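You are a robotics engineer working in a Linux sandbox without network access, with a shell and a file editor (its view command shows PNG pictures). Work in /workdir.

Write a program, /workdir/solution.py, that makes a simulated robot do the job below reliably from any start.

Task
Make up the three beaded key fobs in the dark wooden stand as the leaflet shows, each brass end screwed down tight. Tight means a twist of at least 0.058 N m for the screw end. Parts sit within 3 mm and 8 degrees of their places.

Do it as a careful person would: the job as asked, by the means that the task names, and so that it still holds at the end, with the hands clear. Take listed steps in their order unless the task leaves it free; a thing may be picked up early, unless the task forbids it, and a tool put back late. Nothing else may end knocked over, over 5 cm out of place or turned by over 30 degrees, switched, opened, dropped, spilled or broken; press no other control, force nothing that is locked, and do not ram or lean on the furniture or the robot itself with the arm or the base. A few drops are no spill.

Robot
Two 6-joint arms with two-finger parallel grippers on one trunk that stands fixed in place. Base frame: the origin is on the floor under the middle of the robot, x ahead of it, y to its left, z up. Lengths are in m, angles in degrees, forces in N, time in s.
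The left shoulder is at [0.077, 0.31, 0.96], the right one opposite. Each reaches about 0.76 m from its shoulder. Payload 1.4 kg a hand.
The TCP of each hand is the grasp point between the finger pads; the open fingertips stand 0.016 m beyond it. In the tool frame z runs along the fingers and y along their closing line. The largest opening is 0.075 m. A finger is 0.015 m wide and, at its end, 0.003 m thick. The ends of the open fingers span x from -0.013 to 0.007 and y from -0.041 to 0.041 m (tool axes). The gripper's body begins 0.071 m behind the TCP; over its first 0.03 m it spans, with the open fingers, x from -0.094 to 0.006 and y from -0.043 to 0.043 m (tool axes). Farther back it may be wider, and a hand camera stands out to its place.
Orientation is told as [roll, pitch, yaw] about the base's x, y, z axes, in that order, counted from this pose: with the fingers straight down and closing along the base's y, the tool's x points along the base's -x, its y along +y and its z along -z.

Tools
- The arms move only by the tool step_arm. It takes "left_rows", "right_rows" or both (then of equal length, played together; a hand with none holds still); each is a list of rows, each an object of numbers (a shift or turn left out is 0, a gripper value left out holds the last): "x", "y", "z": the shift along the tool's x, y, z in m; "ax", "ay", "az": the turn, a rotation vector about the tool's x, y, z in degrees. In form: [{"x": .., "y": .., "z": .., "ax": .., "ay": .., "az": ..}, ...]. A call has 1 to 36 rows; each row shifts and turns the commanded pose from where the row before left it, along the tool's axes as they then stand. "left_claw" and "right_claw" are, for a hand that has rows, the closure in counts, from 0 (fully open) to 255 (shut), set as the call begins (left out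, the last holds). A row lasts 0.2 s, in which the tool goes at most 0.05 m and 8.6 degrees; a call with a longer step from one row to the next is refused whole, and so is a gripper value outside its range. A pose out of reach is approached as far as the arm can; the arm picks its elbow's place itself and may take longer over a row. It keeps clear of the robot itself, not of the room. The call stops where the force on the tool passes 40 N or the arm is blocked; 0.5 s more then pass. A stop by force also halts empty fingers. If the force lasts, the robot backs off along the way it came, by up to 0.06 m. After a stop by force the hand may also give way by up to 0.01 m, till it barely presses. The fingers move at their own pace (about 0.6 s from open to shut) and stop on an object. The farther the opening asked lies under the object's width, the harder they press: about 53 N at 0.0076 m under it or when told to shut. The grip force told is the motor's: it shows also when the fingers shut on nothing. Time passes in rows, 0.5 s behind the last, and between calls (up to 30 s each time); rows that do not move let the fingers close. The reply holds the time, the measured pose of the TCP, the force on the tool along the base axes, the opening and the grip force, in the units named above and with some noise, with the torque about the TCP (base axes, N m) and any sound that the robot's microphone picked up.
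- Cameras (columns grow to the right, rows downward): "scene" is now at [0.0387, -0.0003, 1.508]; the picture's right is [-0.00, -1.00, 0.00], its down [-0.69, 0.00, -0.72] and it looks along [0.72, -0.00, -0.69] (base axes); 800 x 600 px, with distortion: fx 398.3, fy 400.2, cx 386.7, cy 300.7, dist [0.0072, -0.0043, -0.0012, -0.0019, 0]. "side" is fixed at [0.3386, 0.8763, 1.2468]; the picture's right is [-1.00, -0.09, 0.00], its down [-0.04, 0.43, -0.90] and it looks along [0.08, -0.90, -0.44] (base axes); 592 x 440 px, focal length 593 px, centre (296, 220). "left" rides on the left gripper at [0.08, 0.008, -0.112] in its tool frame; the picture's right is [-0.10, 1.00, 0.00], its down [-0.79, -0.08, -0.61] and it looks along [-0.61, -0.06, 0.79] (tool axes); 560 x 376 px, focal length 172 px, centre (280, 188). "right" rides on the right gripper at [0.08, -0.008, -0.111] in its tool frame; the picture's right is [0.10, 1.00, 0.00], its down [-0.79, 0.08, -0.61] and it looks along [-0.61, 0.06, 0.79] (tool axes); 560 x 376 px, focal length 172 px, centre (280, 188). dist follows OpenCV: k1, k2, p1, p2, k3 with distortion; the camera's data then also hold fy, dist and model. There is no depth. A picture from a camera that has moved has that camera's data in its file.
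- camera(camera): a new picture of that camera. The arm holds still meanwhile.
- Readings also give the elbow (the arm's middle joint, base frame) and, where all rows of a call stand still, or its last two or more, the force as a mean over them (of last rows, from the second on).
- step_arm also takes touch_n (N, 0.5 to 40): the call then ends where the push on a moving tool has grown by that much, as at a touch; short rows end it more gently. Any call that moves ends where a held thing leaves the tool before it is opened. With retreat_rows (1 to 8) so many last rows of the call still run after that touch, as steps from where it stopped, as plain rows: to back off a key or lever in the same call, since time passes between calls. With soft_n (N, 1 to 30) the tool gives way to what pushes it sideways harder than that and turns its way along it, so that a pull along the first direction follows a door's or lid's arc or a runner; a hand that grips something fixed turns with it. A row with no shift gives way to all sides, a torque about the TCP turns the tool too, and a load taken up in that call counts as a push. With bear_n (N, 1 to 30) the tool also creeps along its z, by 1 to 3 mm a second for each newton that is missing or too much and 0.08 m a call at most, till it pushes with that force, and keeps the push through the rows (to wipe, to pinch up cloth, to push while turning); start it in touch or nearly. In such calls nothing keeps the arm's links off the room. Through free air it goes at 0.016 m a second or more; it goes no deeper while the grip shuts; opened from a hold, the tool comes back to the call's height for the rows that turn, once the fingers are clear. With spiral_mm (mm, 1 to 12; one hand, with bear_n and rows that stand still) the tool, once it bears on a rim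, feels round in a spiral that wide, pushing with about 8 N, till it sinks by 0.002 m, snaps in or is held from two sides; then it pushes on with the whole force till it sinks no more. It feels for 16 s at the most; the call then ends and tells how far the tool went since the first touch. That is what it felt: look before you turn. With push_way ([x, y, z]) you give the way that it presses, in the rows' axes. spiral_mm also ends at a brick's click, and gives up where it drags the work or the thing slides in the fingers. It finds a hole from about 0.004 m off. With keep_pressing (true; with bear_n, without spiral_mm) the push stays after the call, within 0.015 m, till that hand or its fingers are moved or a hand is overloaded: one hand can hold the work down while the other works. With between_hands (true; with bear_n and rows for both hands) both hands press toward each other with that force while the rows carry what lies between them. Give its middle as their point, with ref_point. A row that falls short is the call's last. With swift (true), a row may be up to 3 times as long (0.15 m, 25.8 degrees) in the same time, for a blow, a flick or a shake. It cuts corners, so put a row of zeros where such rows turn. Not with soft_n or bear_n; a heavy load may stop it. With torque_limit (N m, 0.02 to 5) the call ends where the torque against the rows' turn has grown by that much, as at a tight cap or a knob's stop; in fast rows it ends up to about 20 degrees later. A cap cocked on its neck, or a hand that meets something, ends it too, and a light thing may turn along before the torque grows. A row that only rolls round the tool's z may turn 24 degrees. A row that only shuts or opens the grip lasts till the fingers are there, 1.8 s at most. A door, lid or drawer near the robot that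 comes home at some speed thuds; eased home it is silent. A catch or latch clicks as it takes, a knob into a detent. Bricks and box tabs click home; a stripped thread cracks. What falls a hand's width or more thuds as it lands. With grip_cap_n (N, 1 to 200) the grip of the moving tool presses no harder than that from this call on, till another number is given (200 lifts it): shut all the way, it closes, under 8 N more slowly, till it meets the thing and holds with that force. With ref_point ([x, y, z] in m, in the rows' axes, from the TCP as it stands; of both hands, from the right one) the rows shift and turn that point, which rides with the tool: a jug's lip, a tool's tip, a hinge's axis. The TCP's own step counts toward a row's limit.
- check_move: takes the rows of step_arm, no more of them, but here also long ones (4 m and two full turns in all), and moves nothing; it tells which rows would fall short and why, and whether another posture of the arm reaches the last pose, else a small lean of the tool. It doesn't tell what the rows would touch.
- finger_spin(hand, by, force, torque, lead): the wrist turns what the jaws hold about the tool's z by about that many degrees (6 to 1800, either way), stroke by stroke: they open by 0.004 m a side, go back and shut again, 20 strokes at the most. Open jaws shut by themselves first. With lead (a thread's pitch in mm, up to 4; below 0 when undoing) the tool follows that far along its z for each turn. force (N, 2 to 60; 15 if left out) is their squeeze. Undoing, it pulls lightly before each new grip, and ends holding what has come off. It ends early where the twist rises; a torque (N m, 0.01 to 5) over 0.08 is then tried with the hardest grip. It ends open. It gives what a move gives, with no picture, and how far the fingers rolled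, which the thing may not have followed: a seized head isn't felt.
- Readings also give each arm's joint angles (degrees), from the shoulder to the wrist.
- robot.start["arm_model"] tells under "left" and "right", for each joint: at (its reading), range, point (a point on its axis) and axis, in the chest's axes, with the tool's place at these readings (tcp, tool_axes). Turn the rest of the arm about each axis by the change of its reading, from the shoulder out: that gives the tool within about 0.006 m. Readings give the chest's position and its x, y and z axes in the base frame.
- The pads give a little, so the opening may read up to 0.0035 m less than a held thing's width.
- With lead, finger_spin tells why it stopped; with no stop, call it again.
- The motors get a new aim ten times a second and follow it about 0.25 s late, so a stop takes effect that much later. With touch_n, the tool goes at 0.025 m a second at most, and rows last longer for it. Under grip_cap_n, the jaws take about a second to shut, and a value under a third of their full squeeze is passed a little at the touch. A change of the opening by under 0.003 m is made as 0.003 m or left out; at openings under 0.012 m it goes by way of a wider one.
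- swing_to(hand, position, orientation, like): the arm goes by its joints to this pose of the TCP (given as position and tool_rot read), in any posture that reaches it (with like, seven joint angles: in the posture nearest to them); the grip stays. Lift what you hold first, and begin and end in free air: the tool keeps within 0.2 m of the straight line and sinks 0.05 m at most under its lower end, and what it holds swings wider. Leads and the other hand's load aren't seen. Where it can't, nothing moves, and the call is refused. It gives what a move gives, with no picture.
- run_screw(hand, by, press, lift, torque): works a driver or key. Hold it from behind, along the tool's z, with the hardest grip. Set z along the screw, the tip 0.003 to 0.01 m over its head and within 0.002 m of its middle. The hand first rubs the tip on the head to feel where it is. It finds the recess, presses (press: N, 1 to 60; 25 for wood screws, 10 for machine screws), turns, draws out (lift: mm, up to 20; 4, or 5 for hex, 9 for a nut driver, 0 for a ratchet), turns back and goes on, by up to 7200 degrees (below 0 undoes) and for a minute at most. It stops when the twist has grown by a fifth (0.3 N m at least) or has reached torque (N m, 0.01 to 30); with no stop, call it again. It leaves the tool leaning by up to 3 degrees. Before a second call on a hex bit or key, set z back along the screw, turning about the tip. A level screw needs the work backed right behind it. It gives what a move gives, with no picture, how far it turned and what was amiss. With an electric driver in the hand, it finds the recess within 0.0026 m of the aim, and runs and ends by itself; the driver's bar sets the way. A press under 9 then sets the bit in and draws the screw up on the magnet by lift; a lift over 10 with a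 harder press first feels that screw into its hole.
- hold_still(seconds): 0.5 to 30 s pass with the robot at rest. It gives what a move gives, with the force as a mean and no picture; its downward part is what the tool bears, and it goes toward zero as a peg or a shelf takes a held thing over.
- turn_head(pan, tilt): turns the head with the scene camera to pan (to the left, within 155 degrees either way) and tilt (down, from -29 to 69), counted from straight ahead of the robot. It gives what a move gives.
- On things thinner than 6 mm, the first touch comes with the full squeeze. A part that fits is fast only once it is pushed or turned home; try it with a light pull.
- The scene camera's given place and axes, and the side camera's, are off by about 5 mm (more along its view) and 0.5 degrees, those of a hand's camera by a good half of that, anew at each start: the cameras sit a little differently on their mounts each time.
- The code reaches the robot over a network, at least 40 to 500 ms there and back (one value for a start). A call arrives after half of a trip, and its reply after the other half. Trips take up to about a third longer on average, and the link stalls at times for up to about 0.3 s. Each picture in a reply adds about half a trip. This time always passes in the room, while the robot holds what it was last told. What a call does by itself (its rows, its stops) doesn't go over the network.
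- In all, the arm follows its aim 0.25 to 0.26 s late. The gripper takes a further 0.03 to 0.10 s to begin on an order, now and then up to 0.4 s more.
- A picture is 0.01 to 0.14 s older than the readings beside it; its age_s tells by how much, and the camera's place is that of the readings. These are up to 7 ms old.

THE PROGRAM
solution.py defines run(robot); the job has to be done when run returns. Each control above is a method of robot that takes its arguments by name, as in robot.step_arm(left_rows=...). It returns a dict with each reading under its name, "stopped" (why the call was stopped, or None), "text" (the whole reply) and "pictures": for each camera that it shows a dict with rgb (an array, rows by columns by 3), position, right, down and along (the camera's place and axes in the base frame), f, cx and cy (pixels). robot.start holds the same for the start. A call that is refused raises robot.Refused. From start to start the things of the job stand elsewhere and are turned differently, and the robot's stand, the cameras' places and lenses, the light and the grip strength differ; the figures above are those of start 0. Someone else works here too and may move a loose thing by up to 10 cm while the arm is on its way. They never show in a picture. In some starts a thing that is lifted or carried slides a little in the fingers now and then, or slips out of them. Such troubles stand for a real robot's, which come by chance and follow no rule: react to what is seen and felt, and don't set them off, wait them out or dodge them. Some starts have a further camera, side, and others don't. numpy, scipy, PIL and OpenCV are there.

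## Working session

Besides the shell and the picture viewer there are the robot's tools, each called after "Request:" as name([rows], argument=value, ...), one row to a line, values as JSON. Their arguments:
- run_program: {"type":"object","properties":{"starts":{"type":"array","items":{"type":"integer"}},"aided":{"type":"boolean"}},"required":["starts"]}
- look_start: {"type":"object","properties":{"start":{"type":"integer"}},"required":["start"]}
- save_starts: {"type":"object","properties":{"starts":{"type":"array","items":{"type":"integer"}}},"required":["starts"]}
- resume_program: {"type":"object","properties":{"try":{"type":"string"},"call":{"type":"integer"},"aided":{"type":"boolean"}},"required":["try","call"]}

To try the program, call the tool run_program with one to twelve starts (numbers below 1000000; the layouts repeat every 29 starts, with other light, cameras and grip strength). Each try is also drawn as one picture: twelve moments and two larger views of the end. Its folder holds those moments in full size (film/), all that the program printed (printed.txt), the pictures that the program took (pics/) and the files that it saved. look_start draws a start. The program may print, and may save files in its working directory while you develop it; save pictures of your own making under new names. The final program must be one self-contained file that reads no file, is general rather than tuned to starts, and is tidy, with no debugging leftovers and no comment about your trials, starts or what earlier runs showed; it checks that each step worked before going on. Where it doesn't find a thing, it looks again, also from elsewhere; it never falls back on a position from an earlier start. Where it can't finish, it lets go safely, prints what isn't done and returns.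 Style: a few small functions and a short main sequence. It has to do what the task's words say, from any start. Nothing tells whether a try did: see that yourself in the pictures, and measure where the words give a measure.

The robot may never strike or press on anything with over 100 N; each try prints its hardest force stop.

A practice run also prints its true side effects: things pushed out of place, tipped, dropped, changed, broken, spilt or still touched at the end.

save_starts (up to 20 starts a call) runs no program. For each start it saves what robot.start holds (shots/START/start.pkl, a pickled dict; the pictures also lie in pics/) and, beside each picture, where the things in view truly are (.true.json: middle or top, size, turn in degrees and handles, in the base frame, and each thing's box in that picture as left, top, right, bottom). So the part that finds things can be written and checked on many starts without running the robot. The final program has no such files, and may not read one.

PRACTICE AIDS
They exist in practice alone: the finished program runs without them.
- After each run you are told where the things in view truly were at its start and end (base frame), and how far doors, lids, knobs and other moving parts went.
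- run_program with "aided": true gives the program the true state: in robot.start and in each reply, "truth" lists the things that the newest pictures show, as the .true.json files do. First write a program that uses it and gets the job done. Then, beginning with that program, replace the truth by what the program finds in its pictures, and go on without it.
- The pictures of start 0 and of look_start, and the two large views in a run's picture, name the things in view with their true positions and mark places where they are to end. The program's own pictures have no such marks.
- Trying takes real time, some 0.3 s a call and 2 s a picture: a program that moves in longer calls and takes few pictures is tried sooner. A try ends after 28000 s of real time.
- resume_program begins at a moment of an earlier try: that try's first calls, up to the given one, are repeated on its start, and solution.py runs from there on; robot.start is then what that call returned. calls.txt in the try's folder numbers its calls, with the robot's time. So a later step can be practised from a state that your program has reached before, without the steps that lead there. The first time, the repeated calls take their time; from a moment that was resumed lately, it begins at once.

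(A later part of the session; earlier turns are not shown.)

```bash
cd /workdir && wc -l src/*.py dev/*.py && cat src/a_geometry.py src/b_pictures.py
```

```text
   116 src/a_geometry.py
   146 src/b_pictures.py
   141 src/c_parts.py
   253 src/d_arm.py
   171 src/e_bench.py
   355 src/f_steps.py
    56 src/z_main.py
    33 dev/base0.py
     5 dev/build.py
    46 dev/cal2.py
    26 dev/cal3.py
    27 dev/cal4.py
     6 dev/cal5.py
    30 dev/cal6.py
    25 dev/cal7.py
   316 dev/core.py
    44 dev/dbg.py
    61 dev/debug.py
    25 dev/e1.py
    19 dev/e10.py
    39 dev/e11.py
    23 dev/e2.py
    10 dev/e3.py
    16 dev/e4.py
    16 dev/e5.py
    19 dev/e6.py
    17 dev/e7.py
    29 dev/e8.py
    17 dev/e9.py
    47 dev/fitkin.py
    21 dev/geo.py
   117 dev/grid.py
    71 dev/grid2.py
    89 dev/kin.py
    36 dev/lab.py
    15 dev/rect.py
    33 dev/replay.py
    28 dev/see0.py
    19 dev/show.py
    22 dev/sil.py
    31 dev/t1.py
  2616 total
"""Makes up three beaded key fobs: bars into the stand, beads layer by layer, brass ends screwed tight."""
import collections
import copy
import itertools

import cv2
import numpy as np
from scipy import ndimage as ndi
from scipy.spatial.transform import Rotation

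EX, EY, EZ = np.eye(3)

JOINT_RANGE = np.radians([[-148, 173], [-88, 118], [2, 175], [-88, 88], [2, 178], [-118, 118]])
JOINT_PLAY = np.radians([0.11, 0, 0, 0, 0.04, 0.04])
# Spread of an arm's errors: base turn and shift, camera shift and turn, joint offsets, gains and play.
ERROR_SPREAD = np.r_[[0.02] * 3, [0.02] * 3, [0.003] * 3, [0.006] * 3, [0.03] * 6, [0.006] * 6, [0.5] * 6]
FINGERTIP = np.array([0.0073, 0, 0.0116])
GRIP_POINT, PAD = np.array([0.0042, 0, 0.0146]), np.array([0.003, 0, 0.0125])
# Balls (x, y, z, radius; tool axes) round the camera, its bracket, the body and the half-open fingers.
HAND = np.array([[.087, 0, -.121, .022], [.05, 0, -.125, .02], [-.008, .03, -.085, .016], [-.008, -.03, -.085, .016],
                 [0, .021, .008, .004], [0, -.021, .008, .004], [-.002, .025, -.012, .008], [-.002, -.025, -.012, .008]])
OPEN, AJAR, SHUT = 125, 160, 255
BEARING_LAG = 0.011

MAT_Z, TRAY_Z, HOLDER_TOP, STAND_TOP = 0.741, 0.7445, 0.7615, 0.7664
MAT_PITCH = np.array([0.02593, 0.02533])
MAT_HALF = np.array([0.24, 0.40])
SURVEY_STEP = 0.0015
STAND_DOT = np.array([-0.018, 0.1105])
SLOT_Y = (0.075, 0.0, -0.075)
HOLDER_SIZE = np.array([0.058, 0.170])
BAR_SOCKETS = [(0.009, y) for y in (0.05, 0.0, -0.05)]
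END_SOCKETS = [(-0.014, y) for y in (0.028, -0.022, -0.072)]
TAB, COLLAR = 0.018, 0.004
TRAVEL_Z = 0.875
HEAD_POSES = ((-3, 56), (-3, 56), (-16, 50), (10, 50))


class Trouble(Exception):
    """A step did not work out and may be tried again."""


class Unfinished(Exception):
    """The job cannot go on."""


def check(holds, complaint):
    if not holds:
        raise Trouble(complaint)


# ---------------------------------------------------------------- geometry

def turn(vector):
    return cv2.Rodrigues(np.asarray(vector, float))[0]


def turn_of(matrix):
    return Rotation.from_matrix(matrix).as_rotvec()


def tool_axes(roll, pitch, yaw):
    return Rotation.from_euler('xyz', [roll, pitch, yaw], degrees=True).as_matrix() * [-1, 1, -1]


def aim(heading, tilt):
    """Tool axes with the fingers leaning out by tilt toward heading and closing level."""
    return turn(EZ * np.radians(heading)) @ turn(-EY * np.radians(tilt)) * [-1, 1, -1]


def heading_of(rot):
    return np.degrees(np.arctan2(-rot[0, 1], rot[1, 1]))


def tilt_of(rot):
    return np.degrees(np.arccos(-rot[2, 2]))


def ahead_of(rot):
    return np.cross(rot[:, 1], EZ)


def shoulder(side):
    return np.array([0.06, 0.3 * side, 0.96])


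def forward(side, q):
    """TCP, tool axes, and a point on and the axis of each joint."""
    points = np.array([[0, 0, 0], [.02, 0, 0], [.02, 0, .264], [-.04, 0, .509], [-.04, 0, .583], [-.04, 0, .583]])
    axes = np.array([-side * EZ, EY, EY, EY, -side * EX, EY])
    rot, shift = np.eye(3), shoulder(side)
    for j in range(6):
        step = turn(axes[j] * q[j])
        point, points[j], axes[j] = points[j].copy(), rot @ points[j] + shift, rot @ axes[j]
        shift, rot = shift + rot @ (point - step @ point), rot @ step
    return rot @ [0.004, -side * 0.1663, 0.583] + shift, rot @ np.array([EX, side * EZ, -side * EY]).T, points, axes


def inverse(side, p, rot):
    """Joint angles for a tool pose, or None out of reach."""
    wrist = p - 0.1663 * rot[:, 2] - 0.044 * rot[:, 0] - shoulder(side)
    azimuth = np.arctan2(wrist[1], wrist[0])
    m = turn(-EZ * azimuth) @ rot @ np.array([EX, side * EZ, -side * EY])
    pitch = np.arctan2(-side * m[0, 1], -side * m[2, 1]) % (2 * np.pi)
    x, z = np.hypot(*wrist[:2]) - 0.02 - 0.074 * np.sin(pitch), wrist[2] - 0.074 * np.cos(pitch)
    upper, lower, crank = 0.264, np.hypot(0.06, 0.245), np.arctan2(0.06, 0.245)
    cosine = (x * x + z * z - upper ** 2 - lower ** 2) / (2 * upper * lower)
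    if abs(cosine) > 1:
        return None
    bend = np.arccos(cosine)
    lift = np.arctan2(x, z) - np.arctan2(lower * np.sin(bend), upper + lower * np.cos(bend))
    q = np.array([-side * azimuth, lift, bend + crank, pitch - lift - bend - crank,
                  np.arccos(np.clip(m[1, 1], -1, 1)), np.arctan2(-side * m[1, 0], side * m[1, 2])])
    return q if np.all((q > JOINT_RANGE[:, 0]) & (q < JOINT_RANGE[:, 1])) else None


# ---------------------------------------------------------------- pictures

class View:
    """A picture with its camera's pose."""

    def __init__(self, picture):
        self.rgb, self.at = picture['rgb'], np.array(picture['position'])
        u, _, v = np.linalg.svd(np.array([picture['right'], picture['down'], picture['along']]).T)
        self.rot = u @ v
        self.focal = np.array([picture['f'], picture.get('fy', picture['f'])])
        self.centre = np.array([picture['cx'], picture['cy']]) - 0.5
        self.lens = np.array(picture.get('dist', np.zeros(5)))
        self.image = cv2.GaussianBlur(self.rgb.astype(np.float32), (0, 0), 0.5)

    def pixel(self, points):
        d = (np.asarray(points) - self.at) @ self.rot
        x, y = np.moveaxis(d[..., :2] / np.maximum(d[..., 2:], 1e-4), -1, 0)
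        if self.lens.any():
            k1, k2, p1, p2, k3 = self.lens
            r = np.minimum(x * x + y * y, 2.0)
            gain = 1 + k1 * r + k2 * r * r + k3 * r ** 3
            x, y = x * gain + 2 * p1 * x * y + p2 * (r + 2 * x * x), y * gain + p1 * (r + 2 * y * y) + 2 * p2 * x * y
        return np.stack([x, y], -1) * self.focal + self.centre

    def rays(self, uv):
        xy = (np.asarray(uv) - self.centre) / self.focal
        return np.concatenate([xy, np.ones_like(xy[..., :1])], -1)

    def sample(self, uv):
        """Colours at a table of pixel places; black outside the picture."""
        return cv2.remap(self.image, uv.astype(np.float32), None, cv2.INTER_CUBIC).clip(0)

    def from_above(self, z, centre, half, step):
        """The picture's logarithm laid onto a level plane, and the place of each of its pixels."""
        ticks = [c + np.arange(-round(h / step), round(h / step) + 1) * step for c, h in zip(centre, half)]
        points = np.stack(np.broadcast_arrays(ticks[0][:, None], ticks[1], z), -1)
        return np.log(self.sample(self.pixel(points)) + 8), points


def mat_lines(view):
    """Rays to points on the mat's grid lines, the coordinate that each line fixes, and weights."""
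    grey, soft = cv2.GaussianBlur(view.image.mean(2), (0, 0), 0.5), cv2.GaussianBlur(view.image, (0, 0), 2.0)
    level, log = soft.mean(2) + 8, np.log(soft + 8)
    edge = np.abs(cv2.Sobel(log, -1, 1, 0)).max(2) + np.abs(cv2.Sobel(log, -1, 0, 1)).max(2)
    v, u = np.mgrid[:grey.shape[0], :grey.shape[1]].astype(np.float32)
    rays = view.rays(np.stack([u, v], -1)).astype(np.float32)
    near = -rays @ view.rot[2] > (view.at[2] - MAT_Z) / 0.45 * np.linalg.norm(rays, axis=2)
    plain, warm = near & (ndi.maximum_filter(edge, 3) < 0.28) & (level > 35), log[..., 0] - log[..., 2]
    plain[:3] = plain[-3:] = plain[:, :3] = plain[:, -3:] = False
    plain &= warm < np.percentile(np.r_[warm[plain], 0], 10) + 0.14
    fine = (grey - cv2.GaussianBlur(grey, (0, 0), 2.0)) / level * plain
    found = []
    for axis in (0, 1):
        along = (view.rot[1 - axis, :2] - rays[..., :2] * view.rot[1 - axis, 2]).astype(np.float32)
        tx, ty = cv2.split(along / (np.linalg.norm(along, axis=2, keepdims=True) + 1e-9))
        ridge = sum(cv2.remap(fine, u + k * tx, v + k * ty, cv2.INTER_LINEAR) for k in np.linspace(-9, 9, 13).tolist()) / 13
        low, high = (cv2.remap(ridge, u - k * ty, v + k * tx, cv2.INTER_CUBIC) for k in (-1, 1))
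        floor = max(0.003, -np.percentile(np.r_[ridge[plain], 0], 10))
        top = plain & (ridge > floor) & (ridge > low) & (ridge > high)
        shift = 0.5 * (high - low)[top] / (2 * ridge - low - high)[top]
        found.append(np.c_[view.rays(np.c_[u[top] - shift * ty[top], v[top] + shift * tx[top]]),
                           np.full(top.sum(), axis), np.minimum(ridge[top] / floor - 0.7, 2.0) / 2])
    found = np.vstack(found)
    return found[:, :3], found[:, 3].astype(int), found[:, 4]


def line_direction(rays, weights, axis):
    """The way that one family of grid lines runs, searched round the base axis."""
    rays = rays / np.linalg.norm(rays, axis=1)[:, None]

    def sharpness(tip):
        angle = np.arctan2(rays[:, axis] - tip[0] * rays[:, 1 - axis], tip[1] * rays[:, 1 - axis] - rays[:, 2])
        return (np.diff(np.convolve(np.bincount(((angle + 3.2) * bins).astype(int), weights, 3), [1, 2, 1])) ** 2).sum()

    best = np.zeros(2)
    for step, count, bins in ((0.75, 12, 215), (0.2, 4, 345)):
        steps = np.radians(np.arange(-count, count + 1) * step)
        best = max(best + np.stack(np.meshgrid(steps, steps), -1).reshape(-1, 2), key=sharpness)
    way = np.ones(3)
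    way[axis], way[2] = best
    return way / np.linalg.norm(way)


def seek_mat(view, origin):
    """A copy of a view whose pose is degrees and centimetres off, set onto the nearest fit of the grid."""
    view = copy.copy(view)
    rays, axis, weights = mat_lines(view)
    along_y, along_x = (line_direction(rays[axis == a] @ view.rot.T, weights[axis == a], a) for a in (0, 1))
    u, _, v = np.linalg.svd(np.array([along_x, along_y, np.cross(along_x, along_y)]))
    view.rot = u @ v @ view.rot
    rays, axis, weights = mat_lines(view)
    rays = rays @ view.rot.T
    heights = view.at[2] - MAT_Z + np.arange(-0.025, 0.025, 0.0004)
    waves = np.array([np.exp(2j * np.pi / MAT_PITCH[a] * np.outer(heights, rays[axis == a, a] / -rays[axis == a, 2]))
                      @ weights[axis == a] for a in (0, 1)])
    best = np.abs(waves).sum(0).argmax()
    xy = origin - np.angle(waves[:, best]) / (2 * np.pi) * MAT_PITCH
    view.at = np.r_[xy + np.round((view.at[:2] - xy) / MAT_PITCH) * MAT_PITCH, MAT_Z + heights[best]]
    return view


def fit_mat(view, origin):
    """A copy of a view with its pose fitted to the grid, that pose's covariance and the share of points that fit."""
    view = copy.copy(view)
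    rays, axis, weights = mat_lines(view)
    across, rows, moved = np.eye(3)[axis], np.arange(len(axis)), np.zeros(6)
    prior = np.diag(np.r_[[0.02] * 3, [0.004] * 3] ** -2) * 5
    for width in (3, 3, 2, 2, 1.5, 1.2, 1, 1):
        way, height = rays @ view.rot.T, view.at[2] - MAT_Z
        hit = view.at[axis] - way[rows, axis] * height / np.minimum(way[:, 2], -1e-3)
        line = origin[axis] + np.round((hit - origin[axis]) / MAT_PITCH[axis]) * MAT_PITCH[axis]
        normal = across * height + np.outer(line - view.at[axis], EZ)
        scale = view.focal[0] / (np.linalg.norm((normal @ view.rot)[:, :2], axis=1) + 1e-9)
        miss = (normal * way).sum(1) * scale
        slope = np.c_[np.cross(way, normal), -across[:, :2] * way[:, 2:], way[rows, axis]] * scale[:, None]
        usable = weights * (-0.025 * way[:, 2] * scale > 6)
        trust = usable / (1 + (miss / width) ** 2) ** 2
        info = slope.T @ (slope * trust[:, None]) + prior
        step = -np.linalg.solve(info, slope.T @ (trust * miss) + prior @ moved)
        view.rot, view.at, moved = turn(step[:3]) @ view.rot, view.at + step[3:], moved + step
    view.spread, view.share = 5 * np.linalg.inv(info), trust.sum() / (usable.sum() + 60)
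    return view


def find_stand(views, centre, half):
    """The middle of the dark stand, by its wood and its white dot; None if it does not show."""
    logs, places = zip(*(view.from_above(STAND_TOP, centre, np.add(half, (0.04, 0.13)), 0.001) for view in views))
    log, points = np.median(logs, 0), places[0]
    red = log[..., 0] - log[..., 1]
    wood, white = cv2.blur(np.clip((red - 0.15) / 0.15, 0, 1), (250, 64)), log.mean(2) - red
    dot = cv2.GaussianBlur(white, (0, 0), 3) - cv2.GaussianBlur(white, (0, 0), 8)
    score = (wood ** 2 * np.roll(dot, -np.round(STAND_DOT * 1000).astype(int), (0, 1)))[40:-40, 130:-130]
    return points[40:-40, 130:-130, :2].reshape(-1, 2)[score.argmax()] if score.max() > 0.3 else None


def find_fingertips(views, near):
    """The pixels of the fingers' ends, which stay dark while the background changes."""
    grey, tips = np.percentile([view.image.mean(2) for view in views], 80, axis=0).astype(np.float32), []
    for uv in near:
        patch = cv2.resize(cv2.getRectSubPix(grey, (31, 31), uv.tolist()), None, fx=8, fy=8, interpolation=cv2.INTER_CUBIC)
        labels, _ = ndi.label(patch < np.percentile(patch, [3, 60]).mean())
        rows, columns = np.nonzero(labels == np.bincount(labels[-1], minlength=2)[1:].argmax() + 1)
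        tips.append(uv + (np.array([columns[rows < rows.min() + 16].mean(), rows.min()]) + 0.5) / 8 - 15.5)
    return np.array(tips)
```

```bash
cd /workdir && cat src/c_parts.py src/d_arm.py
```

```text
# ---------------------------------------------------------------- parts

def lathe(radius, low, high, bottom=0.0, top=0.0):
    """Points on an upright round body whose rims are rounded off."""
    rim, ring = np.linspace(0, np.pi / 2, 5), np.linspace(0, 2 * np.pi, 32, endpoint=False)
    r = np.r_[radius - bottom + bottom * np.sin(rim), radius - top + top * np.cos(rim)][:, None]
    z = np.r_[low + bottom - bottom * np.cos(rim), high - top + top * np.sin(rim)][:, None]
    return np.stack(np.broadcast_arrays(r * np.cos(ring), r * np.sin(ring), z), -1).reshape(-1, 3)


def slot_outline(yaw):
    return [np.array([[x, y, 0] for x in (-0.0017, 0.0017) for y in (-0.0075, 0.0075)]) @ turn(EZ * np.radians(yaw)).T]


# A shape: its convex pieces, its height, the gap that the fingers read on it, and how high the fingertips take it.
Shape = collections.namedtuple('Shape', 'name pieces height gap hold')
BARREL = Shape('barrel', [lathe(.0081, 0, .0155, .0032, .0032), lathe(.0027, .0152, .0152)], .015, .0156, .0035)
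DISC = Shape('disc', [lathe(.0102, 0, .0105, .003, .003), lathe(.0027, .0102, .0102)], .010, .0196, .0025)
END = Shape('end', [lathe(.0078, 0, .0155, .0018, .0053)], .0155, .0152, .005)
BAR = Shape('bar', [lathe(.0063, .018, .0215, 0, .001), lathe(.0018, .026, .090)], .090, .003, .055)
BAR_HEAD = [np.vstack([BAR.pieces[0], lathe(.007, 0, .018, .006) * [0.2, 1, 1]]), lathe(.0018, .026, .046)]

# Logarithms of red and of blue over green, and of brightness, all against the mat.
COLOURS = [('black', (0.09, -0.08, -0.4)), ('white', (0.06, -0.06, 0.5)), ('red', (0.8, -0.13, -0.35)),
           ('orange', (0.8, -0.42, -0.3)), ('brown', (0.36, -0.34, -0.4)), ('yellow', (0.22, -0.92, 0.0)),
           ('yellow', (0.1, -0.65, 0.25)), ('green', (-0.22, -0.52, -0.45)), ('blue', (-0.19, 0.48, -0.45)),
           ('purple', (0.33, 0.42, -0.3))]
Blob = collections.namedtuple('Blob', 'foot colour ground strength')


def outline(view, points):
    """Pixels about evenly spread round a convex piece, and the outward normals there."""
    uv = view.pixel(points)
    hull = uv[cv2.convexHull(uv.astype(np.float32), returnPoints=False)[:, 0]]
    hull = np.r_[hull, hull[:1]]
    along = np.r_[0, np.cumsum(np.linalg.norm(np.diff(hull, axis=0), axis=1))]
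    stops = np.linspace(0, along[-1], int(np.clip(along[-1], 8, 60)), endpoint=False)
    edge = np.c_[np.interp(stops, along, hull[:, 0]), np.interp(stops, along, hull[:, 1])]
    way = np.roll(edge, -1, 0) - np.roll(edge, 1, 0)
    return edge, way[:, ::-1] * [1, -1] / (np.linalg.norm(way, axis=1)[:, None] + 1e-9)


def contrast(view, pieces, foot, offsets, probe=0.8):
    """How sharply a shape's outline shows in a picture, for each offset from its foot."""
    scores = []
    for piece in pieces:
        middle, (edge, normal) = foot + piece.mean(0), outline(view, foot + piece)
        uv = edge + (view.pixel(middle + offsets) - view.pixel(middle))[:, None]
        outer, inner = (view.sample(uv + way * probe * normal) + 25 for way in (1, -1))
        scores.append(np.sqrt(np.linalg.norm(np.log(outer / inner), axis=2).clip(0, 0.8)))
    return np.hstack(scores).mean(1)


def shows(view, pieces, foot):
    return contrast(view, pieces, foot, np.zeros((1, 3)))[0]


def locate(views, pieces, guess, reach, axes=(EX, EY)):
    """The foot near a guess, along two axes, at which the outline fits the pictures best, and how well."""
    foot = np.array(guess, float)
    for half, step, probe in ((reach, 0.001, 1.2), (0.002, 0.0004, 0.8), (0.0004, 0.0001, 0.8)):
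        ticks = np.arange(-round(half / step), round(half / step) + 1) * step
        offsets = np.stack(np.meshgrid(ticks, ticks), -1).reshape(-1, 2) @ np.array(axes)
        scores = np.mean([contrast(view, pieces, foot, offsets, probe) for view in views], 0)
        foot += offsets[scores.argmax()]
    return foot, scores.max()


def tint(log):
    return np.stack([log[..., 0] - log[..., 1], log[..., 2] - log[..., 1], log.mean(-1)], -1)


def mat_tint(view, stand):
    """The tint of the mat, which is the bluest large thing in view."""
    tints = tint(view.from_above(MAT_Z, stand, MAT_HALF, 0.005)[0]).reshape(-1, 3)
    tints = tints[tints[:, 2] > 3.9]
    warm = tints[:, 0] - tints[:, 1]
    return np.median(tints[warm <= np.percentile(warm, 40)], 0)


def colour_miss(colour, name):
    return min(np.linalg.norm((colour - value) / (0.1, 0.13, 0.35)) for other, value in COLOURS if other == name)


def colour_name(colour):
    return min((name for name, _ in COLOURS), key=lambda name: colour_miss(colour, name))


def part_colour(view, shape, foot, stand):
    """The hue of a standing part's side and the brightness of its top, which is in the hand's shade."""
    side, top = (np.median(tint(np.log(view.sample(view.pixel(foot + lathe(radius, z, z)[:32])[None])[0] + 8)), 0)
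                 for radius, z in ((0.004, 0.3 * shape.height), (0.0052, shape.height)))
    return np.r_[side[:2], top[2] + 0.5] - mat_tint(view, stand)


def stack_rise(before, after, foot):
    """By how much the beads on a bar have risen from one picture to another."""
    def stripes(view, rise):
        toward = (view.at - foot) * [1, 1, 0] / np.linalg.norm((view.at - foot)[:2])
        line = foot + 0.008 * toward + np.outer(np.arange(0.008, 0.056, 0.0005) + rise, EZ)
        band = line[:, None] + np.outer([-0.003, 0, 0.003], np.cross(toward, EZ))
        return tint(np.log(view.sample(view.pixel(band)) + 8)).mean(1) * (1, 1, 0.4)

    return min(np.arange(-0.004, 0.016, 0.0005), key=lambda rise: np.abs(stripes(after, rise) - stripes(before, 0)).mean())


def ring_mean(image, inner, outer):
    x, y = np.mgrid[-14:15, -14:15] * SURVEY_STEP
    kernel = (np.abs(np.hypot(x / 1.15, y) - (inner + outer) / 2) <= (outer - inner) / 2).astype(np.float32)
    return cv2.filter2D(image, -1, kernel / kernel.sum())


def find_blobs(view, stand, z):
    """Bead-sized spots that stand out from an even ground."""
    log, points = view.from_above(z, stand - (0.03, 0), (0.21, MAT_HALF[1]), SURVEY_STEP)
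    tints = (tint(log) - mat_tint(view, stand)).astype(np.float32)
    ground, square = ring_mean(tints, 0.013, 0.017), (tints ** 2).sum(2)
    level = (ground ** 2).sum(2)
    rough = np.sqrt((ring_mean(square, 0.013, 0.017) - level).clip(0))
    apart = np.sqrt((ring_mean(square, 0, 0.009) - 2 * (ring_mean(tints, 0, 0.009) * ground).sum(2) + level).clip(0))
    strength, colour = cv2.GaussianBlur(apart / (rough + 0.04), (0, 0), 1), ring_mean(tints, 0.0025, 0.0065)
    peaks = (strength == ndi.maximum_filter(strength, 13)) & (strength > 1.5)
    points[..., 2] = np.where(ground[..., 2] + 2 * (ground[..., 0] - ground[..., 1]) > 0.4, TRAY_Z, MAT_Z + 0.0005)
    return [Blob(*values) for values in zip(points[peaks], colour[peaks], ground[peaks], strength[peaks])]


def find_holder(view, stand):
    """The middle and the yaw of the light wooden holder, or None."""
    log, points = view.from_above(HOLDER_TOP, stand, MAT_HALF, SURVEY_STEP)
    tints, found = tint(log) - mat_tint(view, stand), [(0.012, None)]
    small, large = (cv2.getStructuringElement(cv2.MORPH_ELLIPSE, (size, size)) for size in (11, 19))
    for warmth in (0.24, 0.29, 0.34):
        wood = ((tints[..., 0] - tints[..., 1] > warmth) & (tints[..., 2] > 0.05)).astype(np.uint8)
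        wood = cv2.morphologyEx(wood, cv2.MORPH_CLOSE, small, borderType=cv2.BORDER_CONSTANT, borderValue=0)
        labels, count = ndi.label(cv2.morphologyEx(wood, cv2.MORPH_OPEN, large, borderValue=0))
        for label in range(1, count + 1):
            middle, size, angle = cv2.minAreaRect(points[labels == label][:, :2].astype(np.float32) * 1000)
            if (labels == label).sum() * (SURVEY_STEP * 1000) ** 2 > 0.85 * np.prod(size):
                yaw = (angle + 90 * (size[0] > size[1]) + 90) % 180 - 90
                found.append((np.abs(np.sort(size) / 1000 - HOLDER_SIZE).max(), (np.array(middle) / 1000, yaw)))
    return min(found, key=lambda item: item[0])[1]
# ---------------------------------------------------------------- arms

class Arm:
    """One arm, with the difference between its readings and its true pose learnt from the mat's grid."""

    def __init__(self, bench, name):
        self.bench, self.robot, self.name, self.side = bench, bench.robot, name, 1 if name == 'left' else -1
        self.errors, self.doubt, self.sights = np.zeros(len(ERROR_SPREAD)), np.diag(ERROR_SPREAD ** 2), []
        self.play, self.q, self.drifts = np.zeros(6), None, []
        self.tcp_shift, self.strain, self.held, self.errand = np.zeros(3), np.zeros(3), None, None
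        start = self.robot.start
        view, rot = View(start['pictures'][name]), tool_axes(*start[name + '_tool_rot'])
        self.mount = rot.T @ (view.at - start[name + '_position']), rot.T @ view.rot
        self.read(start)

    def read(self, reply):
        self.reply = reply
        self.gap, self.force = reply[self.name + '_finger_gap'], np.array(reply[self.name + '_force'])
        self.set_told(np.array(reply[self.name + '_position']), tool_axes(*reply[self.name + '_tool_rot']))

    def set_told(self, p, rot):
        q = inverse(self.side, p, rot)
        if q is None:
            q = np.radians(np.delete(self.reply[self.name + '_joint angles'], 2))
        self.play = self.play if self.q is None else self.play_at(q)
        self.q, self.told = q, (p, rot)
        self.p, self.rot = self.true_pose(q, self.play)

    def play_at(self, q):
        return np.clip(self.play + self.q - q, -JOINT_PLAY, JOINT_PLAY)

    def model(self, q, play):
        """Tool pose, camera pose, and how the camera pose changes with the errors."""
        e, base = self.errors, shoulder(self.side)
        terms = np.hstack([np.eye(6), np.diag(q - np.radians([0, 40, 80, 30, 90, 0])), np.diag(play)])
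        p, rot, points, axes = forward(self.side, q + play + terms @ e[12:])
        at, look = p + rot @ (self.mount[0] + e[6:9]), rot @ self.mount[1] @ turn(e[9:12])
        slope = np.block([[np.eye(3), np.zeros((3, 6)), look, axes.T @ terms],
                          [np.cross(np.eye(3), at - base).T, np.eye(3), rot, np.zeros((3, 3)),
                           np.cross(axes, at - points).T @ terms]])
        lean, foot = turn(e[:3]), base + e[3:6]
        return lean @ (p + rot @ self.tcp_shift - base) + foot, lean @ rot, lean @ (at - base) + foot, lean @ look, slope

    def true_pose(self, q, play):
        """The model's tool pose, set right by what the latest pictures from like postures showed."""
        p, rot = self.model(q, play)[:2]
        fix, total = np.zeros(6), 0.01
        for age, (posture, drift) in enumerate(self.drifts):
            weight = 0.35 ** age * np.exp(-4 * np.sum((q - posture) ** 2))
            fix, total = fix + weight * drift, total + weight
        return p + fix[3:] / total, turn(fix[:3] / total) @ rot

    def refit(self):
        info, pull = np.diag(ERROR_SPREAD ** -2), -self.errors / ERROR_SPREAD ** 2
        for q, play, rot, at, weight in self.sights[:10] + self.sights[10:][-50:]:
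            _, _, model_at, model_rot, slope = self.model(q, play)
            miss = np.r_[turn_of(rot @ model_rot.T), at - model_at]
            trust = 1 / (1 + miss @ weight @ miss / 40) if len(self.sights) > 8 else 1
            info, pull = info + trust * slope.T @ weight @ slope, pull + trust * slope.T @ weight @ miss
        self.doubt = np.linalg.inv(info)
        self.errors = self.errors + self.doubt @ pull

    def learn(self, fit):
        """Takes a camera pose from the grid into the model, unless it may belong to another square."""
        noise = np.diag(np.r_[[0.0012] * 3, [0.0004] * 3] ** 2)
        _, _, at, rot, slope = self.model(self.q, self.play)
        miss = np.r_[turn_of(fit.rot @ rot.T), fit.at - at]
        odds = miss @ np.linalg.solve(slope @ self.doubt @ slope.T + fit.spread + 2 * noise, miss)
        self.last_fit = fit.share, odds, np.r_[np.degrees(miss[:3]), miss[3:] * 1000], False  # DEBUG
        if fit.share < (0.4 if len(self.sights) > 4 else 0.6) or odds > (160 if fit.share > 0.6 else 40):
            return
        self.last_fit = self.last_fit[:3] + (True,)  # DEBUG
        self.sights.append((self.q, self.play, fit.rot, fit.at, np.linalg.inv(fit.spread + noise)))
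        for _ in range(1 if len(self.sights) > 8 else 4):
            self.refit()
        p, _, at, rot, _ = self.model(self.q, self.play)
        noise = noise * max(1, odds / 4)
        fix = noise @ np.linalg.solve(fit.spread + noise, np.r_[turn_of(fit.rot @ rot.T), fit.at - at])
        self.drifts = [(self.q, np.r_[fix[:3], fix[3:] + np.cross(fix[:3], p - at)])] + self.drifts[:5]

    def pose_view(self, view):
        """Gives a picture just taken the true pose of the hand and of its camera."""
        self.p, self.rot = view.tool = self.true_pose(self.q, self.play)
        view.at = self.p + self.rot @ (self.mount[0] + self.errors[6:9] - self.tcp_shift)
        view.rot = self.rot @ self.mount[1] @ turn(self.errors[9:12])
        return view

    def look(self):
        """A picture of the hand's camera, taken once the arm is at rest, with its true pose."""
        for _ in range(4):
            reply, before, origin = self.robot.camera(camera=self.name), self.told[0], self.bench.origin
            view = View(reply['pictures'][self.name])
            rot = view.rot @ self.mount[1].T
            self.set_told(view.at - rot @ self.mount[0], rot)
            MOVED.append((CALLS[0], np.linalg.norm(self.told[0] - before), reply['pictures'][self.name]['age_s']))  # DEBUG
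            if np.linalg.norm(self.told[0] - before) < 0.0005:
                break
        fit = fit_mat(self.pose_view(view), origin)
        if len(self.sights) < 6:
            fit = max(fit, fit_mat(seek_mat(view, origin), origin), key=lambda fit: fit.share)
        self.learn(fit)
        self.pose_view(view)
        record(self, view, reply)  # DEBUG
        return view

    def shift_frame(self, shift):
        self.errors[3:6] += shift
        self.sights = [(q, play, rot, at + shift, weight) for q, play, rot, at, weight in self.sights]
        self.set_told(*self.told)

    def measure_fingers(self, views):
        """Puts the TCP where the open fingers show in the pictures."""
        view, (p, rot) = views[-1], views[-1].tool
        rays = view.rays(find_fingertips(views, view.pixel(p + (FINGERTIP + np.outer([1, -1], EY) * 0.0385) @ rot.T)))
        rays = rays @ view.rot.T @ rot
        rays = rays / rays[:, 2:]
        middle = rot.T @ (view.at - p) + rays.mean(0) * 0.0775 / np.linalg.norm(rays[0] - rays[1])
        if np.abs(middle - FINGERTIP).max() < 0.005:
            self.tcp_shift = self.tcp_shift + middle - FINGERTIP
        note('fingers', self.name, (middle - FINGERTIP) * 1000)  # DEBUG

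    def rough_joints(self, p, rot):
        base, lean = shoulder(self.side), turn(self.errors[:3])
        q = inverse(self.side, lean.T @ (p - base - self.errors[3:6]) + base, lean.T @ rot)
        return None if q is None else q - self.errors[12:18]

    def joints_for(self, p, rot):
        """The readings at which the tool truly has this pose, or None out of reach."""
        q = self.rough_joints(p, rot)
        if q is None:
            return None
        for _ in range(3):
            got_p, got_rot = self.true_pose(q, self.play_at(q))
            tcp, _, points, axes = forward(self.side, q)
            slope, miss = np.vstack([axes.T, np.cross(axes, tcp - points).T]), np.r_[turn_of(rot @ got_rot.T), p - got_p]
            q = q + np.linalg.solve(slope.T @ slope + 1e-6 * np.eye(6), slope.T @ miss)
        return q if np.all((q > JOINT_RANGE[:, 0]) & (q < JOINT_RANGE[:, 1])) else None

    def rows_through(self, path):
        rows, last, (p, rot) = [], self.q, self.told
        for q in path:
            end_p, end_rot = forward(self.side, q)[:2]
            count = int(max(np.linalg.norm(end_p - p) / 0.035, np.linalg.norm(turn_of(end_rot @ rot.T)) / 0.125,
                            np.abs(q - last).max() / 0.15)) + 1
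            for share in np.arange(1, count + 1) / count:
                next_p, next_rot = forward(self.side, last + (q - last) * share)[:2]
                step = np.r_[rot.T @ (next_p - p), np.degrees(turn_of(rot.T @ next_rot))]
                rows.append(dict(zip(('x', 'y', 'z', 'ax', 'ay', 'az'), step.tolist())))
                p, rot = next_p, next_rot
            last = q
        return rows

    def send(self, path, claw=None, wait=0, **options):
        """Sets the claw, waits some rows and goes through a list of joint readings; tells whether it got through."""
        rows = [{'x': 0.0}] * wait + self.rows_through(path)
        if claw is not None:
            options[self.name + '_claw'] = claw
        for first in range(0, len(rows), 36):
            self.read(self.robot.step_arm(**{self.name + '_rows': rows[first:first + 36]}, **options))
            if self.reply['stopped']:
                note('STOPPED', self.reply['stopped'])  # DEBUG
                return False
        return True

    def move(self, p, rot=None, step=0.03, **options):
        """Goes straight to a true pose. What it falls short by adds up in strain."""
        rot = self.rot if rot is None else rot
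        spin = turn_of(rot @ self.rot.T)
        count = int(max(np.linalg.norm(p - self.p) / step, np.linalg.norm(spin) / 0.11)) + 1
        path = [self.joints_for(self.p + (p - self.p) * share, turn(spin * share) @ self.rot)
                for share in np.arange(1, count + 1) / count]
        check(path[-1] is not None, 'a place is out of reach')
        check(self.send([q for q in path if q is not None], **options), 'the arm was stopped')
        self.strain = self.strain + p - self.p

    def place_of(self, point):
        return self.p + self.rot @ point

    def bring(self, point, goal, rot, **options):
        """Takes a point that rides with the tool to a goal."""
        self.move(goal - rot @ point, rot, **options)

    def creep(self, point, goal, rot, step=0.0025, push=BEARING_LAG):
        """Lowers a point to a goal in short steps, steering gently; False if it comes to bear first."""
        while self.place_of(point)[2] > goal[2] + step / 2:
            if self.strain[2] < -push:
                return False
            here = self.place_of(point)
            self.bring(point, here + (goal - here) * [0.6, 0.6, 0] - step * EZ, rot)
            trace(self, point, goal)  # DEBUG
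        return True

    def lower(self, point, goal, rot, run_up=0.012, **options):
        """Comes down to just over a goal and creeps the rest of the way."""
        self.bring(point, goal + run_up * EZ, rot, step=0.008)
        self.strain = np.zeros(3)
        return self.creep(point, goal, rot, **options)

    def ease(self):
        """Takes back most of the push."""
        self.move(self.p - self.strain * [0.5, 0.5, 0.7])

    def grip(self, force):
        check(self.send([], SHUT, wait=6, grip_cap_n=force), 'the arm was stopped')

    def let_go(self):
        self.send([], AJAR, wait=3)
        self.held = None

    def rise(self, point=GRIP_POINT):
        """Lifts a point that rides with the tool to the height for travel."""
        lack = TRAVEL_Z + 0.004 - self.place_of(point)[2]
        if lack > 0.008:
            inward = (shoulder(self.side) - self.p) * [1, 1, 0]
            goals = [self.p + lack * EZ + share * inward for share in (0, 0.01, 0.025, 0.05, 0.1)]
            self.move(next((goal for goal in goals if self.joints_for(goal, self.rot) is not None), goals[-1]), step=0.012)

    def travel(self, point, goal, rot, **options):
        """Carries a point over everything to above a goal, keeping in front of the leaflet."""
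        self.rise(point)
        here, front = self.place_of(point), self.bench.stand[0]
        if here[0] > front + 0.02 and abs(here[1] - goal[1]) > 0.03:
            self.bring(point, np.r_[front - 0.01, here[1], TRAVEL_Z], self.rot)
        self.bring(point, np.r_[goal[:2], TRAVEL_Z], rot, **options)

    def park(self):
        """Goes back beside the trunk, out of the scene camera's way."""
        beside = 0.0 if self.bench.stand is None else self.bench.stand[1] * self.side
        home = np.array([0.22, self.side * max(0.3, beside + (0.40 if self.side > 0 else 0.33)), 0.95])
        if np.linalg.norm(home - self.p) > 0.03:
            self.rise()
            self.move(home, aim(0, 0))

    def calibrate(self):
        """Looks at the mat from several postures to learn the arm's errors."""
        far, views = min(self.bench.stand[0] - 0.06, 0.54), []
        for x, y, z, swing, tilt in ((.44, .14, .92, 0, 18), (.45, .12, .9, 15, 25), (.48, .16, .91, -20, 35),
                                     (far, .08, .91, 0, 45), (.44, 0, .9, -20, 20), (far - .02, -.03, .9, 15, 42),
                                     (.48, .24, .89, 15, 25), (.42, .1, .89, -10, 10)):
            p = np.array([x, y * self.side, z])
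            rot = aim(self.bearing(p) + swing * self.side, tilt)
            if self.joints_for(p, rot) is not None:
                self.move(p, rot, claw=0)
                views.append(self.look())
        check(len(self.sights) > 4, "the mat's grid does not show")
        self.measure_fingers(views)
        return views

    def bearing(self, p):
        away = p - shoulder(self.side)
        return np.degrees(np.arctan2(away[1], away[0]))
```

```bash
cd /workdir && cat src/e_bench.py src/z_main.py
```

```text
# ---------------------------------------------------------------- the bench

class Bench:
    """The robot and what it knows of the table."""

    def __init__(self, robot):
        self.robot, self.origin, self.stand = robot, np.zeros(2), None
        self.arms, self.anchored = [Arm(self, 'right'), Arm(self, 'left')], []
        self.scene, self.holder, self.beads, self.tried, self.failures = None, None, [], [], 0
        self.slots, self.stacks, self.screwed = [], [[], [], []], [0.0, 0.0, 0.0]
        self.sockets = {'bar': list(BAR_SOCKETS), 'end': list(END_SOCKETS)}

    def look_over(self, pan, tilt):
        for arm in self.arms:
            arm.park()
        self.robot.turn_head(pan=pan, tilt=tilt)
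        self.scene = View(self.robot.camera(camera='scene')['pictures']['scene'])

    def settle_in(self):
        """Finds the stand and ties both arms to it."""
        for pose in HEAD_POSES:
            if self.stand is None:
                self.look_over(*pose)
                self.stand = find_stand([self.scene], (0.58, -0.05), (0.2, 0.25))
        check(self.stand is not None, 'the stand is not to be seen')
        self.slots = [np.r_[self.stand + (0, y), STAND_TOP] for y in SLOT_Y]
        for arm in self.arms:
            if arm not in self.anchored:
                self.anchor(arm, arm.calibrate())
                arm.park()

    def anchor(self, arm, views):
        """Picks, of the grid's like squares, the one that puts the stand where the scene camera saw it."""
        seen = find_stand(views, self.stand, (0.06, 0.06))
        check(seen is not None, "the stand does not show in the hand's pictures")
        shift = self.stand - seen
        if self.anchored:
            shift = np.round(shift / MAT_PITCH) * MAT_PITCH
        else:
            self.origin = self.origin + shift
        note('anchor', arm.name, (self.stand - seen) * 1000, shift * 1000)  # DEBUG
        arm.shift_frame(np.r_[shift, 0])
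        self.anchored.append(arm)

    def survey(self):
        """Finds the loose things anew, with the head turned another way after each failed try."""
        self.look_over(*HEAD_POSES[self.failures % len(HEAD_POSES)])
        self.holder = find_holder(self.scene, self.stand)
        self.beads = [blob for blob in find_blobs(self.scene, self.stand, 0.751) if self.is_bead(blob)]
        record_scene(self)  # DEBUG

    def on_holder(self, place, z):
        middle, yaw = self.holder
        return np.r_[middle, z] + turn(EZ * np.radians(yaw)) @ np.r_[place, 0]

    def tries_at(self, foot):
        return sum(np.linalg.norm(foot - place) < 0.015 for place in self.tried)

    def tip(self, fob):
        return self.slots[fob] + (BAR.height - TAB) * EZ

    def seat(self, fob, level):
        """Where the foot of the bead with that number belongs; the bar counts as the first part."""
        return self.slots[fob] + (COLLAR + sum(shape.height for shape in self.stacks[fob][1:level])) * EZ

    def is_bead(self, blob):
        """Whether a blob is coloured like a bead and lies on a tray or the mat, off the holder and the leaflet."""
        name, away = colour_name(blob.colour), blob.foot[:2] - self.stand
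        if self.holder is not None:
            local = turn(-EZ * np.radians(self.holder[1]))[:2, :2] @ (blob.foot[:2] - self.holder[0])
            if np.all(np.abs(local) < HOLDER_SIZE / 2 + (0.012, 0.008)):
                return False
        return (blob.ground[0] < 0.24 and away[0] < (-0.035 if abs(away[1]) < 0.15 else 0.16)
                and colour_miss(blob.colour, name) < 3.5 and blob.strength > (1.7 if name == 'white' else 2.6))

    def columns(self, spare):
        """Upright cylinders (x, y, radius, top) round all that stands about, but for what stands at spare."""
        wide = [(*self.stand + (0, y), 0.034, STAND_TOP) for y in np.linspace(-0.11, 0.11, 9)]
        thin = [(*bead.foot[:2], 0.0105, bead.foot[2] + BARREL.height) for bead in self.beads]
        thin += [(*self.tip(fob)[:2], 0.011, self.tip(fob)[2] + 0.012) for fob in range(3) if self.stacks[fob]]
        if self.holder is not None:
            wide += [(*self.on_holder((0, y), 0)[:2], 0.032, HOLDER_TOP) for y in np.linspace(-0.06, 0.06, 5)]
            thin += [(*self.on_holder(at, 0)[:2], 0.004, HOLDER_TOP + BAR.height - TAB) for at in self.sockets['bar']]
            thin += [(*self.on_holder(at, 0)[:2], 0.009, HOLDER_TOP + END.height) for at in self.sockets['end']]
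        return np.array(wide + [column for column in thin if np.linalg.norm(column[:2] - spare[:2]) > 0.012])

    def free_spots(self):
        """Places on the bare mat in front of the stand."""
        log, points = self.scene.from_above(MAT_Z, self.stand - (0.12, 0), (0.12, 0.3), 0.005)
        tints = tint(log) - mat_tint(self.scene, self.stand)
        bare = np.pad((np.abs(tints[..., 2]) < 0.3) & (np.abs(tints[..., :2]).max(2) < 0.09), 1)
        room = ndi.distance_transform_edt(bare)[1:-1, 1:-1] * 0.005
        return points[::4, ::4][room[::4, ::4] > 0.032] + 0.0005 * EZ


# ---------------------------------------------------------------- planning

TILTS, HEADINGS = np.arange(22, 53, 3.0), np.arange(-72, 73, 6.0)
Plan = collections.namedtuple('Plan', 'cost arm source first second hold')


def stretch_cost(arm, point, rot):
    """How near the arm is to the end of its reach with its grip at a point."""
    q = arm.rough_joints(point - rot @ GRIP_POINT, rot)
    if q is None or min((q - JOINT_RANGE[:, 0]).min(), (JOINT_RANGE[:, 1] - q).min()) < 0.07 or q[2] < 0.56:
        return np.inf
    return (max(0.95 - q[2], 0) / 0.18) ** 2


def pose_cost(arm, point, heading, tilt, columns, top):
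    """How awkward it is to come down on a point this way."""
    rot = aim(heading, tilt)
    cost = stretch_cost(arm, point, rot)
    if cost == np.inf:
        return cost
    balls = point + (HAND[:, :3] - GRIP_POINT) @ rot.T
    across = np.linalg.norm(balls[:, None, :2] - columns[:, :2], axis=2) - columns[:, 2]
    room = np.hypot(across.clip(0), (balls[:, 2:] - columns[:, 3]).clip(0)).min(1) - HAND[:, 3]
    room[0] = min(room[0], balls[0, 2] - HAND[0, 3] - TRAY_Z - 0.006)
    if room.min() < 0.002:
        return np.inf
    return (max(cost, stretch_cost(arm, np.r_[point[:2], top], rot)) + (((0.012 - room).clip(0) / 0.004) ** 2).sum()
            + ((heading - arm.bearing(point)) / 22) ** 2 + ((tilt - 32) / 18) ** 2)


def pose_costs(bench, arm, foot, hold, yaw=0.0):
    columns, point = bench.columns(foot), foot + hold * EZ
    return np.array([[pose_cost(arm, point, heading + yaw, tilt, columns, TRAVEL_Z + hold) for heading in HEADINGS]
                     for tilt in TILTS])


def plan_carry(bench, arm, source, target, hold, yaw=None):
    """The tool axes to take a part with and to set it down with; with yaw, the part must turn back by that much."""
    first, second = pose_costs(bench, arm, source, hold, yaw or 0.0), pose_costs(bench, arm, target, hold)
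    total = first[:, :, None] + second[:, None, :]
    if yaw is not None:
        total = np.where(np.eye(len(HEADINGS)), total, np.inf)
    tilt, start, end = np.unravel_index(total.argmin(), total.shape)
    return Plan(total.min(), arm, source, aim(HEADINGS[start] + (yaw or 0.0), TILTS[tilt]),
                aim(HEADINGS[end], TILTS[tilt]), hold)


def cheapest(plans):
    plan = min(plans, key=lambda plan: plan.cost, default=None)
    return plan if plan and plan.cost < np.inf else None


def plan_relay(bench, source, target, hold):
    """A plan to a free spot from which the other arm can go on, and that spot."""
    first, second = sorted(bench.arms, key=lambda arm: np.linalg.norm(source - shoulder(arm.side)))
    spots = sorted(bench.free_spots(), key=lambda spot: max(np.linalg.norm(spot - shoulder(side)) for side in (1, -1)))
    options = []
    for spot in spots[:24:2]:
        plan = plan_carry(bench, first, source, spot, hold)
        options.append((plan.cost + plan_carry(bench, second, spot, target, hold).cost, plan, spot))
    return min(options, key=lambda option: option[0], default=(np.inf, None, None))


def plan_strokes(bench, arm, point, tilts, stretch):
    """The width, the tilt and the two headings of the widest easy turn about a point."""
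    columns, best = bench.columns(point), (0, 0, 0, 0)
    for tilt in tilts:
        easy = [heading for heading in range(-66, 67, 3) if abs(heading - arm.bearing(point)) < 48
                and stretch_cost(arm, point, aim(heading, tilt)) <= stretch
                and pose_cost(arm, point, heading, tilt, columns, point[2] + 0.03) < 11]
        run = max(np.split(easy, np.nonzero(np.diff(easy) > 3)[0] + 1), key=len)
        if len(run) and run[-1] - run[0] > best[0]:
            best = run[-1] - run[0], tilt, run[-1], run[0]
    return best


# ---------------------------------------------------------------- the job

FOBS = ([('black', DISC), ('orange', BARREL), ('white', DISC), ('orange', BARREL), ('black', DISC)],
        [('blue', BARREL), ('white', BARREL), ('red', BARREL), ('blue', BARREL)],
        [('green', BARREL), ('yellow', BARREL), ('brown', BARREL), ('green', BARREL)])


def free_hand(arm):
    """Puts a part that is still held back where it came from, opens the fingers and parks."""
    try:
        if arm.held is not None:
            check_held(arm)
            put_down(arm, *arm.errand[1:])
    except Trouble:
        pass
    arm.let_go()
    try:
        arm.park()
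    except Trouble as trouble:
        print(f'The {arm.name} arm is not parked: {trouble}')


def attempt(bench, what, step, *arguments):
    """Does a step, starting it over when it goes wrong."""
    bench.tried = []
    for failures in range(6):
        bench.failures = failures
        note('=====', what, 't', bench.arms[0].reply['time_s'], bench.arms[1].reply['time_s'])  # DEBUG
        store(bench, what)  # DEBUG
        try:
            return step(bench, *arguments)
        except Trouble as trouble:
            print(f'{what}: {trouble}')
            note('TROUBLE', what, trouble)  # DEBUG
            for arm in bench.arms:
                free_hand(arm)
    raise Unfinished(f'{what} is not done')


def run(robot):
    bench = Bench(robot)
    try:
        attempt(bench, 'finding the stand', Bench.settle_in)
        for fob in range(3):
            attempt(bench, f'bar {fob + 1}', set_bar, fob)
        for level in range(5):
            for fob, beads in enumerate(FOBS):
                if level < len(beads):
                    attempt(bench, f'bead {level + 1} of fob {fob + 1}', add_bead, fob, *beads[level])
        for fob in range(3):
            attempt(bench, f'brass end {fob + 1}', add_end, fob)
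            attempt(bench, f'tightening brass end {fob + 1}', tighten, fob)
    except Unfinished as reason:
        print('The fobs are not finished:', reason)
    for arm in bench.arms:
        free_hand(arm)
```

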